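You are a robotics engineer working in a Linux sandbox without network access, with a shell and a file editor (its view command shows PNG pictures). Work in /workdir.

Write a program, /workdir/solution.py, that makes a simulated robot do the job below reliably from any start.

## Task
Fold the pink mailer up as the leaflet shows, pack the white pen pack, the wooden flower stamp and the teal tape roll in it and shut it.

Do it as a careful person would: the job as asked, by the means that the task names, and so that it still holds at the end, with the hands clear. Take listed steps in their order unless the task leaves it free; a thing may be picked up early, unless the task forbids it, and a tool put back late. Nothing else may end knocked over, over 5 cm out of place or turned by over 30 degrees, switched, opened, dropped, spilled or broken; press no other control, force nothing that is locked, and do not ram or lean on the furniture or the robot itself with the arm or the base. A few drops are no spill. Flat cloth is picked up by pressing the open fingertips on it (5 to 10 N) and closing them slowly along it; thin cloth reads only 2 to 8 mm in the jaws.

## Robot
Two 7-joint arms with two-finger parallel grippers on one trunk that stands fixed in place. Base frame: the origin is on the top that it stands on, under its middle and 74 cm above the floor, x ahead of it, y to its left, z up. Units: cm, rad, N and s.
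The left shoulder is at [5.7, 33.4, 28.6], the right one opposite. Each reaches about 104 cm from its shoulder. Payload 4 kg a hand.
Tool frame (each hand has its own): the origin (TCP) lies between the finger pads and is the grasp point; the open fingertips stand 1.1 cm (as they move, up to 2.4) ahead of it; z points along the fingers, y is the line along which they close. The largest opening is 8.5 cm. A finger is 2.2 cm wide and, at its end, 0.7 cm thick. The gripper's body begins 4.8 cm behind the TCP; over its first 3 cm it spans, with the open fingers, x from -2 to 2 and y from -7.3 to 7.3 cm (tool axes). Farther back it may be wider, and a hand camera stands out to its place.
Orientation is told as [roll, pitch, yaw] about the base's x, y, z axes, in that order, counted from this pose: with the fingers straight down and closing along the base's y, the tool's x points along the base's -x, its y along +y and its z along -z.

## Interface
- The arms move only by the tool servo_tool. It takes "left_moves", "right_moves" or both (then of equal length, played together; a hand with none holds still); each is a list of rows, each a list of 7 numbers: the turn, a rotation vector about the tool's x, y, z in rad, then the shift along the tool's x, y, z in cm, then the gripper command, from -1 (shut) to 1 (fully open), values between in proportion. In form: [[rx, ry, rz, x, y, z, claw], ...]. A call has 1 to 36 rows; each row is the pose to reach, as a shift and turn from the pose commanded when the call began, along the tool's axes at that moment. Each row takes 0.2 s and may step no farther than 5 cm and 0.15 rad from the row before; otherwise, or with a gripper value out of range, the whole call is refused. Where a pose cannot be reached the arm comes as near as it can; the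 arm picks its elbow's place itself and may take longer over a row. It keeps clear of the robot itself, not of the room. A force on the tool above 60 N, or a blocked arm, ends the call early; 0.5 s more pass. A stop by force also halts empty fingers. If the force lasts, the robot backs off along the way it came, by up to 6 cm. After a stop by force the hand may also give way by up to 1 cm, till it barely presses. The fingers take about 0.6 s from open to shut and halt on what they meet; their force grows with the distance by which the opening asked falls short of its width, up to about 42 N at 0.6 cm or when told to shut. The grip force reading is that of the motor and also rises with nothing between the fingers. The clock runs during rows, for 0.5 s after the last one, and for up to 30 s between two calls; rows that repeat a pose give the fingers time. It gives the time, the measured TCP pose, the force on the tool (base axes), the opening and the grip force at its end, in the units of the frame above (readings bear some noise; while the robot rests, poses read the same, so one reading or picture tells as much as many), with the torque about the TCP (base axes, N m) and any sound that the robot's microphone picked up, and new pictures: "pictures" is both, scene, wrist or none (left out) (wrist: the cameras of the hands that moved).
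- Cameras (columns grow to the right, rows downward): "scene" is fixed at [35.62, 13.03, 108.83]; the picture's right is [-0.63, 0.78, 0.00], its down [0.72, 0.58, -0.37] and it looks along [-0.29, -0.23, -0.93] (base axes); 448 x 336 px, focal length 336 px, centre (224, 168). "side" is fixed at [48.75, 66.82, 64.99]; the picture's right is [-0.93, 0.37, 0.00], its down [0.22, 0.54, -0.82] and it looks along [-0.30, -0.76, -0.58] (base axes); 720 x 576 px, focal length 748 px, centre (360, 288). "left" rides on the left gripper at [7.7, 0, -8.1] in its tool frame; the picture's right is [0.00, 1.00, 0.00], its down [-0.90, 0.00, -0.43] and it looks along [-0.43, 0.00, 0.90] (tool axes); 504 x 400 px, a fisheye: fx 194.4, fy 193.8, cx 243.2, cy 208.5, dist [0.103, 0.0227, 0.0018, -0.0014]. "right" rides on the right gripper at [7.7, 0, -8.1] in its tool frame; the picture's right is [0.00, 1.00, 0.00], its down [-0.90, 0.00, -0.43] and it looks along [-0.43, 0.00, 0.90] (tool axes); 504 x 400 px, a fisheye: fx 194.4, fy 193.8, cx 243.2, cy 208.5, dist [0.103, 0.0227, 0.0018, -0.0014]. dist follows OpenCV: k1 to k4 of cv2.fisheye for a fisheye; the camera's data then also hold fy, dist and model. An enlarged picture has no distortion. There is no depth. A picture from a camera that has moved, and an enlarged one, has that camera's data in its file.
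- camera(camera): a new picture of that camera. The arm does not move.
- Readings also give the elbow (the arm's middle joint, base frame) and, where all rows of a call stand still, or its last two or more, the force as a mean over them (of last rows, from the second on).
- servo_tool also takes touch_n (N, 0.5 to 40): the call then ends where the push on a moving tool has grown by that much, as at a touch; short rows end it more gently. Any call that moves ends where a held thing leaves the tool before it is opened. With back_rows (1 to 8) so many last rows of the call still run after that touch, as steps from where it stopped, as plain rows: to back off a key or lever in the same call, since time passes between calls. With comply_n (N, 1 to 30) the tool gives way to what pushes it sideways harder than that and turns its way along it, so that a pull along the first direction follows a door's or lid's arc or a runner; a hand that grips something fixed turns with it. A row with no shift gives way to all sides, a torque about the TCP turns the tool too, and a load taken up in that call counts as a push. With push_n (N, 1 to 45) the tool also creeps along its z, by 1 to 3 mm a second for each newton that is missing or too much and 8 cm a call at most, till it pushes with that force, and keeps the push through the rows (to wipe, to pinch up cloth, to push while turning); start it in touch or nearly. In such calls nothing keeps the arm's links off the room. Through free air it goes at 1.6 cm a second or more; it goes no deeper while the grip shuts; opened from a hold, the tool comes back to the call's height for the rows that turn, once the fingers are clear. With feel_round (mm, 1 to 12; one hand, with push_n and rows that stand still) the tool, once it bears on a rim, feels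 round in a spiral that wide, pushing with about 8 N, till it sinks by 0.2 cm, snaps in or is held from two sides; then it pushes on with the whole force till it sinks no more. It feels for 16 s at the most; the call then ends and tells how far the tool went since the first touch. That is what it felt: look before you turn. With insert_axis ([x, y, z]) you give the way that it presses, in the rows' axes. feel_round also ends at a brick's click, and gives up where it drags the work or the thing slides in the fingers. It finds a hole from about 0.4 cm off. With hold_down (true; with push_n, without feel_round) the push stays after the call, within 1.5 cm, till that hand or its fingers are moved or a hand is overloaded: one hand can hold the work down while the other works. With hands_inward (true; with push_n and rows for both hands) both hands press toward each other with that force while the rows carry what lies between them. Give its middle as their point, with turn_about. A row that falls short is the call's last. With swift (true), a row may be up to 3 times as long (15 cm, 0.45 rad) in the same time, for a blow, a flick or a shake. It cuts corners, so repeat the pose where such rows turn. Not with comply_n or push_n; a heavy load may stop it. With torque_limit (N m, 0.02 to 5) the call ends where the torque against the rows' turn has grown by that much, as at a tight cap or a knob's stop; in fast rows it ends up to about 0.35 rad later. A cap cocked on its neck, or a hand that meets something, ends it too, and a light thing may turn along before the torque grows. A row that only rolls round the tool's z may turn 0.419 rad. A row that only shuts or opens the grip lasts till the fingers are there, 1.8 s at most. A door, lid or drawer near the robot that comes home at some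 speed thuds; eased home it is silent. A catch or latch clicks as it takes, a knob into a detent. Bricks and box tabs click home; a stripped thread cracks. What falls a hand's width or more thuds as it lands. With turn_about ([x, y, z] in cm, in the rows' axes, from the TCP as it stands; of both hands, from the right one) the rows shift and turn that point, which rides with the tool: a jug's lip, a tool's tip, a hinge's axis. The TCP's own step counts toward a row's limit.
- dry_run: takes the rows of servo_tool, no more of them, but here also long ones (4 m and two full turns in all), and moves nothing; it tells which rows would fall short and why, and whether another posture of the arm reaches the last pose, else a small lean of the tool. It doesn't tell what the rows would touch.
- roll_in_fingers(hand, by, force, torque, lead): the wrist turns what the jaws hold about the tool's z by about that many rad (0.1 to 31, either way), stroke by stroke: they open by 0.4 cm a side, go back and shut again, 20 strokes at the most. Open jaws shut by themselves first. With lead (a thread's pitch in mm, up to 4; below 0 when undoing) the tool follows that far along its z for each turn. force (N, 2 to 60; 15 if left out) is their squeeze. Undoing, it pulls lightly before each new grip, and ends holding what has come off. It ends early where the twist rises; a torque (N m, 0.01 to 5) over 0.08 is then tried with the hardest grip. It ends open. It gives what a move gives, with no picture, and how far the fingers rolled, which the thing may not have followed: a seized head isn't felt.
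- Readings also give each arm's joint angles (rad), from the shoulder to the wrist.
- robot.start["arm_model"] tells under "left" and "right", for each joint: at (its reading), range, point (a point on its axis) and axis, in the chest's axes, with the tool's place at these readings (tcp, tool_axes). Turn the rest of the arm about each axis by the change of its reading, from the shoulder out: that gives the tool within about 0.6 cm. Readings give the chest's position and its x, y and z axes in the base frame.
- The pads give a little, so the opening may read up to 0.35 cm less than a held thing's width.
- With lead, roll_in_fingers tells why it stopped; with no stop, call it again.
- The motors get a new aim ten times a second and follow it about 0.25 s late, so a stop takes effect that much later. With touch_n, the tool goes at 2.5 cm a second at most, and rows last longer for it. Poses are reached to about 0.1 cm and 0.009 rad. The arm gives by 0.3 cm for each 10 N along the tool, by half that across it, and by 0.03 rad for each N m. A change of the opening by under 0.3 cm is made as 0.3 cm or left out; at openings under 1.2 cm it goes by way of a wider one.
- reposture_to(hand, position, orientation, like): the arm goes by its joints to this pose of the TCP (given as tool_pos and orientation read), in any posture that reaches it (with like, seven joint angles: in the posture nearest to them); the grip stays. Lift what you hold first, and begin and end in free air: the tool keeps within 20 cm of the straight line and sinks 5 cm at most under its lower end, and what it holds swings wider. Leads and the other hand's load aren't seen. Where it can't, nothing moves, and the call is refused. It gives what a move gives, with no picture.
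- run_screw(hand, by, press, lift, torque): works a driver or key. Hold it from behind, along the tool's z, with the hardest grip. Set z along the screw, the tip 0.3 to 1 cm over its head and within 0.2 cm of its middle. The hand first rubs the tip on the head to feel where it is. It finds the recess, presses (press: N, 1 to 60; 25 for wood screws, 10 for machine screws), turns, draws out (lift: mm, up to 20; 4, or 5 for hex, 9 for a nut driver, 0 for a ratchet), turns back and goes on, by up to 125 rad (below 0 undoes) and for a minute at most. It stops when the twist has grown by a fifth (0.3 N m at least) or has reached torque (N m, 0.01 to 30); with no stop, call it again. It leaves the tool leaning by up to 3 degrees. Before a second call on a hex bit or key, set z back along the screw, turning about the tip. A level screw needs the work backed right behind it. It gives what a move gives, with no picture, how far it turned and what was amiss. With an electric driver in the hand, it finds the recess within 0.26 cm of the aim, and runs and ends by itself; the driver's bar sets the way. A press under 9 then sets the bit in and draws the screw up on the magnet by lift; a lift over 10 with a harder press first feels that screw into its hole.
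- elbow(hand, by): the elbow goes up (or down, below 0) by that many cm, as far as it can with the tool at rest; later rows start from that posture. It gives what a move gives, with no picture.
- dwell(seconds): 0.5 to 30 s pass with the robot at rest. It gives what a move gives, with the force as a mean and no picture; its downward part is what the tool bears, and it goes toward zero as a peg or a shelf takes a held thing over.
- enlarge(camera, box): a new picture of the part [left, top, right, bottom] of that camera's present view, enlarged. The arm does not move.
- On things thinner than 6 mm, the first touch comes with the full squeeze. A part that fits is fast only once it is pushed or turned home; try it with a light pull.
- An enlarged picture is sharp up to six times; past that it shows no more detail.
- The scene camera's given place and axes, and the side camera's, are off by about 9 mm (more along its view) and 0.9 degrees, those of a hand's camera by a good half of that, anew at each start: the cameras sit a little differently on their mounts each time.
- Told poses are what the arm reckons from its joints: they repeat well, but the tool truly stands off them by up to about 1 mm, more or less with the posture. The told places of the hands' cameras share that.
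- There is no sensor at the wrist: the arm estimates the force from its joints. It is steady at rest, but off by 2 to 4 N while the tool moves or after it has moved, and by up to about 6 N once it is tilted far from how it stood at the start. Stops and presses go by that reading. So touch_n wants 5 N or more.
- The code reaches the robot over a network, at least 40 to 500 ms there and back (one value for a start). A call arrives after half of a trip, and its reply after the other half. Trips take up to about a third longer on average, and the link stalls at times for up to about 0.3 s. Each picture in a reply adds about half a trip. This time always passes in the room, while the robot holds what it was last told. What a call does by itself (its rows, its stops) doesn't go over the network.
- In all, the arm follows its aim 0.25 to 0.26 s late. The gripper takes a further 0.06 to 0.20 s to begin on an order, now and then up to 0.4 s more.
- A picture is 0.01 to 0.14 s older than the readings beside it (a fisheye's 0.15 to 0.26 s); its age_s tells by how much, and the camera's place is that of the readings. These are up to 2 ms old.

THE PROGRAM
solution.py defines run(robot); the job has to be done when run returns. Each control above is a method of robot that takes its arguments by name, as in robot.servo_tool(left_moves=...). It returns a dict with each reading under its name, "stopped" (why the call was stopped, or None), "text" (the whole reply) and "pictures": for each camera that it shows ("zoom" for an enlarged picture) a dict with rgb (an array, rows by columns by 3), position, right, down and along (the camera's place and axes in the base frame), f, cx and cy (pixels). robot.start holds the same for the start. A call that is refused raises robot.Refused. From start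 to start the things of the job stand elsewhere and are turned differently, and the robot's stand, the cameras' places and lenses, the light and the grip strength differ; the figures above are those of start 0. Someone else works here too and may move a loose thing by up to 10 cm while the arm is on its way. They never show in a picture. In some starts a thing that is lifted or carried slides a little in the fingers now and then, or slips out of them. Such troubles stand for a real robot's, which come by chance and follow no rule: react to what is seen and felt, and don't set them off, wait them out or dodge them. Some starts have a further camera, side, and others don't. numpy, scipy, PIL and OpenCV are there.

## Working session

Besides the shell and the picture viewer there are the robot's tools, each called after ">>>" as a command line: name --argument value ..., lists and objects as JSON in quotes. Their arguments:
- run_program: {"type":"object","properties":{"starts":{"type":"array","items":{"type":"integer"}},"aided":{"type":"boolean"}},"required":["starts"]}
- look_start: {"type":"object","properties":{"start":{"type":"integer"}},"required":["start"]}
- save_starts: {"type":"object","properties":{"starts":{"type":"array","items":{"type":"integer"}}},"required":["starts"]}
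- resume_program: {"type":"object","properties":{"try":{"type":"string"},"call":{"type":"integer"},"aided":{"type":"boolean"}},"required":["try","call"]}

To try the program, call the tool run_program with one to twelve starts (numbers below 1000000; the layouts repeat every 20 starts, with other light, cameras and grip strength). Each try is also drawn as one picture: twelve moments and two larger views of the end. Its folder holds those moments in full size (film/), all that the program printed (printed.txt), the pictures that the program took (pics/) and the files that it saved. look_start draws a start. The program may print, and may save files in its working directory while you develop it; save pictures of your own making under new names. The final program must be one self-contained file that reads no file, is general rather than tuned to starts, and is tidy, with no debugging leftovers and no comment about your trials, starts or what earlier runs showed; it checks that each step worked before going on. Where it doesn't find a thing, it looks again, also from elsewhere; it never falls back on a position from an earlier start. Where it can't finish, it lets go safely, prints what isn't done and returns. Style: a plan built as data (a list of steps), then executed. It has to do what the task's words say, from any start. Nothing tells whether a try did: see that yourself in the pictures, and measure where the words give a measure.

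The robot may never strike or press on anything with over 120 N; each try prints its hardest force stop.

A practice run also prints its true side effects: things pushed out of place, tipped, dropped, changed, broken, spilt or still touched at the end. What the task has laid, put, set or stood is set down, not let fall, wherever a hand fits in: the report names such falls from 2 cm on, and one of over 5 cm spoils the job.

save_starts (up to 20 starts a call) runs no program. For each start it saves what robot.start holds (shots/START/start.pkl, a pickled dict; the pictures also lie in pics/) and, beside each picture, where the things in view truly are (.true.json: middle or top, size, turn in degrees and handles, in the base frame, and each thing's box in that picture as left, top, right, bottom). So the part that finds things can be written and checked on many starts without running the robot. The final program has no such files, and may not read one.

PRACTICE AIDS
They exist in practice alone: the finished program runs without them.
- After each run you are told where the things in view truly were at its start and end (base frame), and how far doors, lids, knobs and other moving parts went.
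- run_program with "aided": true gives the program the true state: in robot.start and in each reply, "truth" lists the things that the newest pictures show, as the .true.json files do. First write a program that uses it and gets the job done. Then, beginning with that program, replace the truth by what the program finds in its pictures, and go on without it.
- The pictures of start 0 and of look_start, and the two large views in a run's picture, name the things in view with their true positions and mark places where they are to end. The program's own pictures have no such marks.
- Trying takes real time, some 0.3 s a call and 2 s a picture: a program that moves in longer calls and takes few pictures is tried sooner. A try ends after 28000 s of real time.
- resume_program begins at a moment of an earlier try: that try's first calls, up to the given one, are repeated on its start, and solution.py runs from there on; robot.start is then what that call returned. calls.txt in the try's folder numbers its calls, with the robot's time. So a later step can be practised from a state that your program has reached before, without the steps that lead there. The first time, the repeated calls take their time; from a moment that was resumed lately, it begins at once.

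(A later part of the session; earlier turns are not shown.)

```bash
cd /workdir && ls && wc -l src/*.py && cat src/a_core.py
```

```text
build.sh
e1.py
e2.py
e3.py
e4.py
fake.py
k1.py
last.sh
lib0.py
log.txt
main.py
mkstarts.py
mont.py
pics
rect.py
rs.py
runs
shots
show.sh
solution.py
src
start0
sum.sh
t1.py
v
vt.py
  216 src/a_core.py
   98 src/c_shapes.py
  155 src/e_eyes.py
  481 src/m_job.py
    1 src/y_starts.py
  124 src/z_dev.py
   19 src/zz_run.py
 1094 total
"""Fold the pink mailer, pack the pen pack, the stamp and the tape roll in it, and shut it.

Lengths are in cm and angles in degrees. The mailer's own frame has its origin on the table under
the middle of its floor, u along the floor's long side, v toward the lid and z up.
"""
import re
from collections import namedtuple
from itertools import product

import cv2
import numpy as np
from scipy import linalg, ndimage
from scipy.spatial.transform import Rotation

# ---------------------------------------------------------------- geometry

X, Y, Z = np.eye(3)
HANDS = ("left", "right")
DOWN = np.diag([-1.0, 1.0, -1.0])
FULL = 8.5
UPPER_ARM, FOREARM, WRIST = 42.1, 31.4, 31.0
MIRROR = {"left": -1, "right": 1}
SWIVEL = {"left": (-35, 55), "right": (0, 55)}
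HOME = {"left": (32, 12, 22), "right": (44, -32, 20)}
BRISK = {"step": 8.0, "twist": 20.0, "swift": True}
Pose = namedtuple("Pose", "p R gap")


class Failed(Exception):
    """A step could not be done."""


def require(condition, otherwise):
    if not condition:
        raise Failed(otherwise)


def vec(*a):
    return np.array(a, float)


def unit(v):
    return np.asarray(v, float) / np.linalg.norm(v)


def sin(a):
    return np.sin(np.radians(a))


def cos(a):
    return np.cos(np.radians(a))


def wrap(a):
    return (a + 180) % 360 - 180


def azimuth(v):
    return np.degrees(np.arctan2(v[1], v[0]))


def turn(rotvec):
    """The rotation matrix of a rotation vector in degrees."""
    return cv2.Rodrigues(np.radians(np.asarray(rotvec, float)))[0]


def tool(camera, lean_u=0.0, lean_v=0.0):
    """Tool axes with the camera toward that azimuth and the hand leaning toward +u and +v."""
    return turn(vec(-lean_v, lean_u, 0)) @ turn(Z * (camera + 180)) @ DOWN


def tool_angles(R):
    """The inverse of tool()."""
    up = -R[:, 2]
    lean = up[:2] * np.degrees(np.arccos(np.clip(up[2], -1, 1))) / max(np.hypot(*up[:2]), 1e-9)
    return vec(azimuth(turn(vec(lean[1], -lean[0], 0)) @ R[:, 0]), *lean)


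def reach(gap):
    """How far the fingertips stand ahead of the TCP at this opening."""
    return float(np.interp(gap, [0, 2, 4, 6, 7.5, FULL], [2.4, 2.38, 2.2, 1.85, 1.45, 1.1]))


# ---------------------------------------------------------------- arms


class Arms:
    """Moves the hands through poses given in the base frame."""

    def __init__(self, robot):
        self.robot = robot
        self.last = robot.start
        self.heard = ""
        self.aim = {hand: self.measured(hand) for hand in HANDS}
        chest = vec(*self.last["chest position"])
        self.shoulder = {"left": chest + vec(5.7, 33.4, 0), "right": chest + vec(5.7, -33.4, 0)}

    def call(self, name, **arguments):
        reply = getattr(self.robot, name)(**arguments)
        if "left_tool_pos" in reply:
            self.last = reply
        self.heard += " ".join(re.findall(r"heard: .*", reply["text"]))
        return reply

    def measured(self, hand):
        R = Rotation.from_euler("xyz", self.last[hand + "_orientation"]).as_matrix() @ DOWN
        gap = float(np.clip(self.last[hand + "_gripper_width"], 0, FULL))
        return Pose(vec(*self.last[hand + "_tool_pos"]), R, gap)

    def force(self, hand):
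        return vec(*self.last[hand + "_wrist_force"])

    def move(self, paths, step=4.0, twist=8.0, laden=False, **options):
        """Run each hand through its list of poses, in rows of at most that shift and turn.

        Returns whether a touch that was asked for ended the move. Any other stop is a failure, except that
        card may slide off the fingers of a hand that is not laden.
        """
        rows = {hand: [] for hand in paths}
        now = dict(self.aim)
        for k in range(max(map(len, paths.values()))):
            goal = {hand: path[min(k, len(path) - 1)] for hand, path in paths.items()}
            spin = {h: Rotation.from_matrix(now[h].R.T @ goal[h].R).as_rotvec(degrees=True) for h in goal}
            need = max(max(np.linalg.norm(goal[h].p - now[h].p) / step, np.linalg.norm(spin[h]) / twist) for h in goal)
            for t in np.linspace(0, 1, max(int(np.ceil(need - 1e-6)), 1) + 1)[1:]:
                for h, g in goal.items():
                    rows[h].append(Pose(now[h].p + t * (g.p - now[h].p), now[h].R @ turn(t * spin[h]), g.gap))
            now.update(goal)
        first, total = 0, max(map(len, rows.values()))
        while first < total:
            part = {hand: rows[hand][first:first + 36] for hand in rows}
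            moves = {hand + "_moves": [self.row(self.aim[hand], pose) for pose in part[hand]] for hand in part}
            reply = self.call("servo_tool", **moves, **options)
            why = reply["stopped"] or ("out of reach" if "out of reach" in reply["text"] else None)
            for hand, poses in part.items():
                self.aim[hand] = poses[-1]
                if why or "push_n" in options:
                    self.aim[hand] = self.measured(hand)._replace(gap=poses[-1].gap)
            if why and not laden and "left the tool" in reply["text"]:
                done = first + int(re.search(r"row (\d+)", reply["text"]).group(1)) - 1
                return self.move({hand: rows[hand][done:] for hand in rows}, step, twist, **options)
            if why and "touch_n" in options and "left the tool" not in reply["text"]:
                return True
            if why:
                raise Failed(why)
            first += 36
        return False

    @staticmethod
    def row(start, pose):
        spin = Rotation.from_matrix(start.R.T @ pose.R).as_rotvec()
        return [*map(float, spin), *map(float, start.R.T @ (pose.p - start.p)), 2 * pose.gap / FULL - 1]

    def swivel(self, hand):
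        """How far the elbow is swung outward from its highest place."""
        pose = self.aim[hand]
        n = unit(pose.p - WRIST * pose.R[:, 2] - self.shoulder[hand])
        up, elbow = unit(Z - n[2] * n), vec(*self.last[hand + "_elbow"]) - self.shoulder[hand]
        return MIRROR[hand] * azimuth((elbow @ up, elbow @ np.cross(n, up)))

    def posture(self, hand, pose, swivel):
        """The joint angles that reach the pose with the elbow swung outward by that much."""
        line = pose.p - WRIST * pose.R[:, 2] - self.shoulder[hand]
        d, n = np.linalg.norm(line), unit(line)
        up = turn(n * MIRROR[hand] * swivel) @ unit(Z - n[2] * n)
        along = np.clip((UPPER_ARM ** 2 + d ** 2 - FOREARM ** 2) / (2 * UPPER_ARM * d), -1, 1)
        upper = along * n + np.sqrt(1 - along ** 2) * up
        R, joints = np.eye(3), []
        for link in (upper, unit(line - UPPER_ARM * upper), pose.R[:, 2]):
            local = R.T @ link
            spin, bend = azimuth(local), np.degrees(np.arccos(np.clip(local[2], -1, 1)))
            joints += [-MIRROR[hand] * spin, bend]
            R = R @ turn(Z * spin) @ turn(Y * bend)
        return vec(-joints[0], *joints[1:], -MIRROR[hand] * azimuth(-R.T @ pose.R[:, 0]))

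    def travel(self, hand, goal, height=0.0, via=None, laden=False):
        """Take a hand through free air: up to that height, across, and down to the goal.

        A turn of the wrist that would swing the elbow too far is made by the joints, at the hand's home.
        """
        start, end = (q._replace(p=vec(*q.p[:2], max(q.p[2], height))) for q in (self.aim[hand], goal))
        low, high = SWIVEL[hand]
        roll = self.posture(hand, end, 0)[6] - self.posture(hand, start, 0)[6]
        if abs(roll) > 120 or abs(roll) > 35 and not low < self.swivel(hand) + 0.42 * roll < high:
            self.go_home(hand, goal.R, height)
            start = self.aim[hand]._replace(p=vec(*HOME[hand][:2], max(HOME[hand][2], height)))
        between = [] if via is None else [end._replace(p=vec(*via[:2], end.p[2]))]
        return self.move({hand: [start, *between, end, goal]}, **({"laden": True} if laden else BRISK))

    def strain(self, hand, *poses):
        """A measure of how awkward it is for an arm to go through these poses."""
        joints = np.array([self.posture(hand, pose, np.mean(SWIVEL[hand])) for pose in (self.aim[hand], *poses)])
        spans = vec(*[np.linalg.norm(q.p - WRIST * q.R[:, 2] - self.shoulder[hand]) for q in poses])
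        excess = np.r_[np.abs(joints[1:, 5]) - 105, np.abs(joints[1:, 6]) - 150, 5 * (np.abs(spans - 44) - 16)]
        rolls = np.abs(np.diff(joints[:, 6]))
        return 10 * np.maximum(excess, 0).sum() + 0.4 * rolls[0] + rolls[1:].sum() + spans.sum()

    def go_home(self, hand, R=None, height=0.0):
        """Take a hand out of the way, and give it these tool axes there."""
        now = self.aim[hand]
        home = now._replace(p=vec(*HOME[hand][:2], max(HOME[hand][2], height)))
        self.move({hand: [now._replace(p=vec(*now.p[:2], max(now.p[2], height))), home]}, **BRISK)
        if R is not None:
            self.reposture(hand, home._replace(R=R))

    def reposture(self, hand, pose):
        """Take a hand to a pose by the joints. A hand that leans outward keeps its elbow high, clear of the room."""
        leans_out = MIRROR[hand] * pose.R[1, 2] > 0.45
        joints = self.posture(hand, pose, 5 if leans_out else np.mean(SWIVEL[hand]))
        reply = self.call("reposture_to", hand=hand, position=pose.p.tolist(), like=np.radians(joints).tolist(),
                          orientation=Rotation.from_matrix(pose.R @ DOWN).as_euler("xyz").tolist())
        self.aim[hand] = self.measured(hand)._replace(gap=pose.gap) if reply["stopped"] else pose
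        require(not reply["stopped"], reply["stopped"])

    def wait(self, seconds):
        self.call("dwell", seconds=seconds)
```

```bash
cd /workdir && cat src/c_shapes.py src/e_eyes.py
```

```text
# ---------------------------------------------------------------- shapes

CARD = 0.3
Fold = namedtuple("Fold", "parent hinge outward plate")


class Plate:
    """A flat piece, with points along its outline, the outward direction at each, and points on its face."""

    def __init__(self, outline, thickness=CARD, spacing=0.7):
        self.thickness = thickness
        self.corners = np.c_[np.array(outline, float), np.zeros(len(outline))]
        sides = np.roll(self.corners, -1, 0) - self.corners
        up = unit(np.cross(self.corners, sides).sum(0))
        edge, outward = [], []
        for corner, side in zip(self.corners, sides):
            n = max(1, round(np.linalg.norm(side) / spacing))
            edge += [corner + side * (k + 0.5) / n for k in range(n)]
            outward += [unit(np.cross(side, up))] * n
        self.edge, self.outward = np.array(edge), np.array(outward)
        self.face = (self.edge - spacing * self.outward)[1::3]


def blank():
    """The mailer's panels as they lie flat. Those that it has twice are named with the sign of their end."""
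    def across(*half):
        return Plate([*half, *[(-u, v) for u, v in half[::-1]]])

    folds = {
        "floor": Fold(None, 0 * X, X, across((9.33, -5.15), (9.33, 5.15))),
        "front": Fold("floor", -5.15 * Y, -Y, across((9.15, -5.15), (9.15, -12.45), (1.1, -12.45), (0.55, -11.45))),
        "back": Fold("floor", 5.15 * Y, Y, across((9.15, 5.15), (9.15, 12.48))),
        "lid": Fold("back", 12.48 * Y, Y, across((8.25, 12.48), (8.25, 22.5))),
        "flap": Fold("lid", 22.5 * Y, Y, across((7.85, 22.5), (7.85, 27.2), (7.2, 28.6), (5.8, 29.22))),
    }
    for s in (1, -1):
        def end(*outline):
            return Plate([(s * u, v) for u, v in outline])

        def along(*half):
            return end(*half, *[(u, -v) for u, v in half[::-1]])

        ear = ((9.0, 5.45), (13.75, 5.45), (13.75, 10.6), (11.5, 12.13), (9.0, 12.18))
        wing = ((0, 0.25), (1.5, 0.45), (3, 1.1), (4.6, 2.3), (5.7, 3.6), (6.42, 4.7), (6.42, 7.2), (0, 9.3))
        folds["outer", s] = Fold("floor", 9.33 * s * X, s * X, along((9.33, 5.32), (16.63, 5.32)))
        folds["top", s] = Fold(("outer", s), 16.63 * s * X, s * X, along((16.63, 4.9), (17.31, 4.9)))
        folds["inner", s] = Fold(("top", s), 17.31 * s * X, s * X, along((17.31, 4.9), (24.43, 4.65), (24.43, 1), (24.67, 0.9)))
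        folds["front ear", s] = Fold("front", 9.0 * s * X, s * X, end(*[(u, -v) for u, v in ear]))
        folds["back ear", s] = Fold("back", 9.0 * s * X, s * X, end(*ear))
        folds["wing", s] = Fold("lid", 8.17 * s * X, s * X, end(*[(8.17 + w, 12.48 + r) for w, r in wing]))
    return folds


FOLDS = blank()


class Mailer:
    """The mailer in a state: x, y and yaw of its floor, and the angle of each fold that is not flat."""

    @staticmethod
    def parts(state):
        frames = {None: (turn(Z * state["yaw"]), vec(state["x"], state["y"], CARD / 2))}
        for name, fold in FOLDS.items():
            (R, t), bend = frames[fold.parent], turn(state.get(name, 0) * vec(fold.outward[1], -fold.outward[0], 0))
            frames[name] = R @ bend, t + R @ (fold.hinge - bend @ fold.hinge)
        return [(fold.plate, *frames[name]) for name, fold in FOLDS.items()]

    @staticmethod
    def colour(r, g, b):
        return 5 * (r + b - 2 * g) / (r + 80)


def rim(parts, eye):
    """The outline points in sight from the eye: their part, their place in it, and their outward direction there."""
    owner = np.concatenate([np.full(len(part[0].edge), k) for k, part in enumerate(parts)])
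    local = []
    for plate, R, t in parts:
        seen_from = (eye - t) @ R
        side = np.full(len(plate.edge), np.sign(seen_from[2]))
        if plate.thickness > CARD:
            side[((seen_from - plate.edge) * plate.outward).sum(1) > 0] *= -1
        local.append(plate.edge + np.outer(side, Z * plate.thickness / 2))
    local, outward = np.concatenate(local), np.concatenate([part[0].outward for part in parts])
    points, free = placed(parts, owner, local), np.ones(len(owner), bool)
    for k, (plate, R, t) in enumerate(parts):
        a, b = (eye - t) @ R, (points - t) @ R
        hit = (a + (b - a) * (a[2] / (a[2] - b[:, 2] + 1e-9))[:, None])[:, :2]
        inside = ((hit > plate.corners.min(0)[:2] + 0.1) & (hit < plate.corners.max(0)[:2] - 0.1)).all(1)
        free &= ~(inside & (a[2] * b[:, 2] < 0) & (owner != k))
    return owner[free], local[free], outward[free]


def placed(parts, owner, local):
    """Points of parts in the base frame."""
    R, t = (np.array([part[k] for part in parts]) for k in (1, 2))
    return np.einsum("nij,nj->ni", R[owner], local) + t[owner]


# ---------------------------------------------------------------- eyes

CAMERAS = ("scene", "side", *HANDS)
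Fit = namedtuple("Fit", "state doubt support errors trust")


def sample(image, pixels):
    """The image's values at these places, and zero outside it."""
    return cv2.remap(image, (pixels - 0.5).astype(np.float32), None, cv2.INTER_LINEAR)


class View:
    """One picture. Its camera's error is a shift and a turn in the axes of the camera's mount."""

    def __init__(self, camera, picture, mount=np.eye(3)):
        self.index, self.picture, self.mount = CAMERAS.index(camera), picture, mount
        self.maps = {}
        self.correct(np.zeros((len(CAMERAS), 6)))

    def correct(self, errors):
        error = errors[self.index]
        self.eye = vec(*self.picture["position"]) + self.mount @ error[:3]
        self.axes = turn(self.mount @ error[3:]) @ np.array([self.picture[k] for k in ("right", "down", "along")]).T
        return self

    def project(self, points):
        c, d = self.picture, (points - self.eye) @ self.axes
        if c.get("model") == "fisheye":
            r = np.hypot(d[..., 0], d[..., 1]) + 1e-9
            angle = np.arctan2(r, np.maximum(d[..., 2], 0))
            scale = angle * np.polyval([*c["dist"][::-1], 1], angle ** 2) / r * np.where(angle < 1.08, 1, 9)
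        else:
            scale = 1 / np.maximum(d[..., 2], 1)
        return d[..., :2] * scale[..., None] * (c["f"], c.get("fy", c["f"])) + (c["cx"], c["cy"])

    def map(self, shape):
        """How much each pixel looks like the shape's colour, and how that changes to the right and down."""
        if shape not in self.maps:
            rgb = cv2.GaussianBlur(np.asarray(self.picture["rgb"], np.float32), (0, 0), 0.7)
            like = np.clip(shape.colour(*cv2.split(rgb)), -0.3, 1.1)
            slope = [ndimage.gaussian_filter(like, 1.0, order) for order in ((0, 1), (1, 0))]
            self.maps[shape] = like, np.dstack(slope)
        return self.maps[shape]

    def match(self, shape, parts, span):
        """Pair outline points with the places, within that span, where the shape's colour ends.

        Gives for each pair the part, the point in it, the pixel, the outward direction and the size of a pixel.
        """
        owner, local, outward = rim(parts, self.eye)
        points = placed(parts, owner, local)
        pixel = self.project(points)
        ahead, out = (self.project(placed(parts, owner, local + 0.05 * d)) - pixel for d in (np.cross(Z, outward), outward))
        normal = ahead[:, ::-1] * (1, -1) / (np.linalg.norm(ahead, axis=1, keepdims=True) + 1e-9)
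        normal *= np.sign((normal * out).sum(1))[:, None]
        size = np.linalg.norm(points - self.eye, axis=1) / self.picture["f"]
        line, stride = np.arange(-20, 21), np.maximum(span / size, 2.5) / 20
        slope = sample(self.map(shape)[1], pixel[:, None] + (stride[:, None] * line)[..., None] * normal[:, None])
        drop = -np.einsum("nkc,nc->nk", slope, normal)
        askew = np.abs(np.einsum("nkc,nc->nk", slope, normal[:, ::-1] * (1, -1)))
        before, here, after = drop[:, :-2], drop[:, 1:-1], drop[:, 2:]
        worth = (here > before) * (here >= after) * (here > 0.1) * (here > 2.2 * askew[:, 1:-1]) * np.minimum(here, 0.3)
        best = np.arange(len(owner)), (worth * (1 - (line[1:-1] / 26) ** 2)).argmax(1)
        found = worth[best] > 0
        offset = line[1:-1][best[1]] + (after - before)[best] / np.maximum(4 * here - 2 * (before + after), 1e-9)[best]
        target = pixel + (stride * offset)[:, None] * normal
        return owner[found], local[found], target[found], normal[found], size[found]


class Eyes:
    """Takes pictures, fits shapes to them, and learns how far each camera is off its told place."""

    def __init__(self, arms):
        self.arms = arms
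        self.fixed = {name: View(name, picture) for name, picture in arms.robot.start["pictures"].items() if name in CAMERAS[:2]}
        self.errors = np.zeros((len(CAMERAS), 6))
        self.trust = np.diag(np.repeat([1.0, 0.7, 1.0, 0.7, 0.4, 0.4, 0.4, 0.4], 3) ** -2)

    def look(self, point, radius, hands=HANDS):
        """Views of what lies within that radius of a point, from the fixed cameras and those of these hands."""
        views = []
        for name, view in self.fixed.items():
            full = vec(*view.picture["rgb"].shape[1::-1])
            part = np.clip(2 * radius * view.picture["f"] / np.linalg.norm(point - view.eye) / full[1], 1 / 6, 1)
            corner = np.clip(view.correct(self.errors).project(point) - part * full / 2, 0, (1 - part) * full)
            reply = self.arms.call("enlarge", camera=name, box=[int(k) for k in (*corner, *(corner + part * full))])
            views.append(View(name, reply["pictures"]["zoom"]))
        for hand in hands:
            views.append(View(hand, self.arms.call("camera", camera=hand)["pictures"][hand], self.arms.measured(hand).R))
        return [view.correct(self.errors) for view in views]

    @staticmethod
    def search(views, shape, state, radius, turns, cell=0.5):
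        """The state, shifted within that radius and turned by one of these angles, that best covers the shape's colour."""
        parts = shape.parts({**state, "x": 0, "y": 0})
        points = np.concatenate([plate.face @ R.T + t for plate, R, t in parts])
        weights = np.ones(len(points))
        if len(parts) == 1:
            plate, R, t = parts[0]
            around = (plate.edge + 1.2 * plate.outward)[1::3] @ R.T + t
            points, weights = np.r_[points, around], np.r_[weights, -weights]
        n, margin = int(radius / cell), int(np.hypot(*points.T[:2]).max() / cell) + 1
        steps = np.arange(-n - margin, n + margin + 1) * cell
        grid = np.stack(np.meshgrid(state["x"] + steps, state["y"] + steps, 0, indexing="ij"), -1)[:, :, 0]
        levels = np.round(points[:, 2] / 1.5)
        layers = {k: sum(sample(view.map(shape)[0], view.project(grid + Z * points[levels == k, 2].mean())) for view in views)
                  for k in set(levels)}
        scores = np.zeros((len(turns), 2 * n + 1, 2 * n + 1), np.float32)
        for score, angle in zip(scores, turns):
            cells = np.round(points @ turn(Z * angle).T / cell).astype(int) + margin
            for (i, j, _), level, weight in zip(cells, levels, weights):
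                score += float(weight) * layers[level][i:i + 2 * n + 1, j:j + 2 * n + 1]
        k, i, j = np.unravel_index(scores.argmax(), scores.shape)
        return {**state, "x": state["x"] + (i - n) * cell, "y": state["y"] + (j - n) * cell, "yaw": state["yaw"] + turns[k]}

    def fit(self, views, shape, state, doubt, span=1.5, learn=False):
        """Refine the entries of the state that are in doubt by that much, and with learn the cameras' errors too.

        The result's support is the number of outline points that the views bear out.
        """
        n = len(doubt)
        prior, trust = vec(*[state.get(k, 0) for k in doubt]), np.diag(vec(*doubt.values()) ** -2)
        if learn:
            prior, trust = np.r_[prior, self.errors.ravel()], linalg.block_diag(trust, self.trust)

        def arrange(x):
            for view in views:
                view.correct(x[n:].reshape(-1, 6) if learn else self.errors)
            return shape.parts({**state, **dict(zip(doubt, x))})

        def misses(x, matches):
            parts = arrange(x)
            return np.concatenate([((view.project(placed(parts, owner, local)) - target) * normal).sum(1) * size
                                   for view, (owner, local, target, normal, size) in zip(views, matches)])

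        x = prior
        for span in np.geomspace(span, 0.25, 6):
            parts = arrange(x)
            matches = [view.match(shape, parts, span) for view in views]
            noise = np.hypot(0.05, 0.5 * np.concatenate([match[-1] for match in matches]))
            miss = misses(x, matches)
            J = np.array([misses(x + 1e-4 * e, matches) - miss for e in np.eye(len(x))]).T / 1e-4
            J[np.abs(J).max(1, initial=0) > 50] = 0
            step = 0 * x
            for _ in range(5):
                weight = 1 / (4 * noise ** 2 * (1 + ((miss + J @ step) / np.hypot(noise, span / 3)) ** 2) ** 2)
                known = J.T @ (weight[:, None] * J) + trust
                step = np.linalg.solve(known, trust @ (prior - x) - J.T @ (weight * miss))
            x = x + step
        parts, spread = arrange(x), np.linalg.inv(known)
        cameras = (x[n:].reshape(-1, 6), np.linalg.inv(spread[n:, n:])) if learn else (self.errors, self.trust)
        return Fit({**state, **dict(zip(doubt, x))}, dict(zip(doubt, np.sqrt(np.diag(spread)))),
                   sum(len(view.match(shape, parts, 0.2)[0]) for view in views), *cameras)
```

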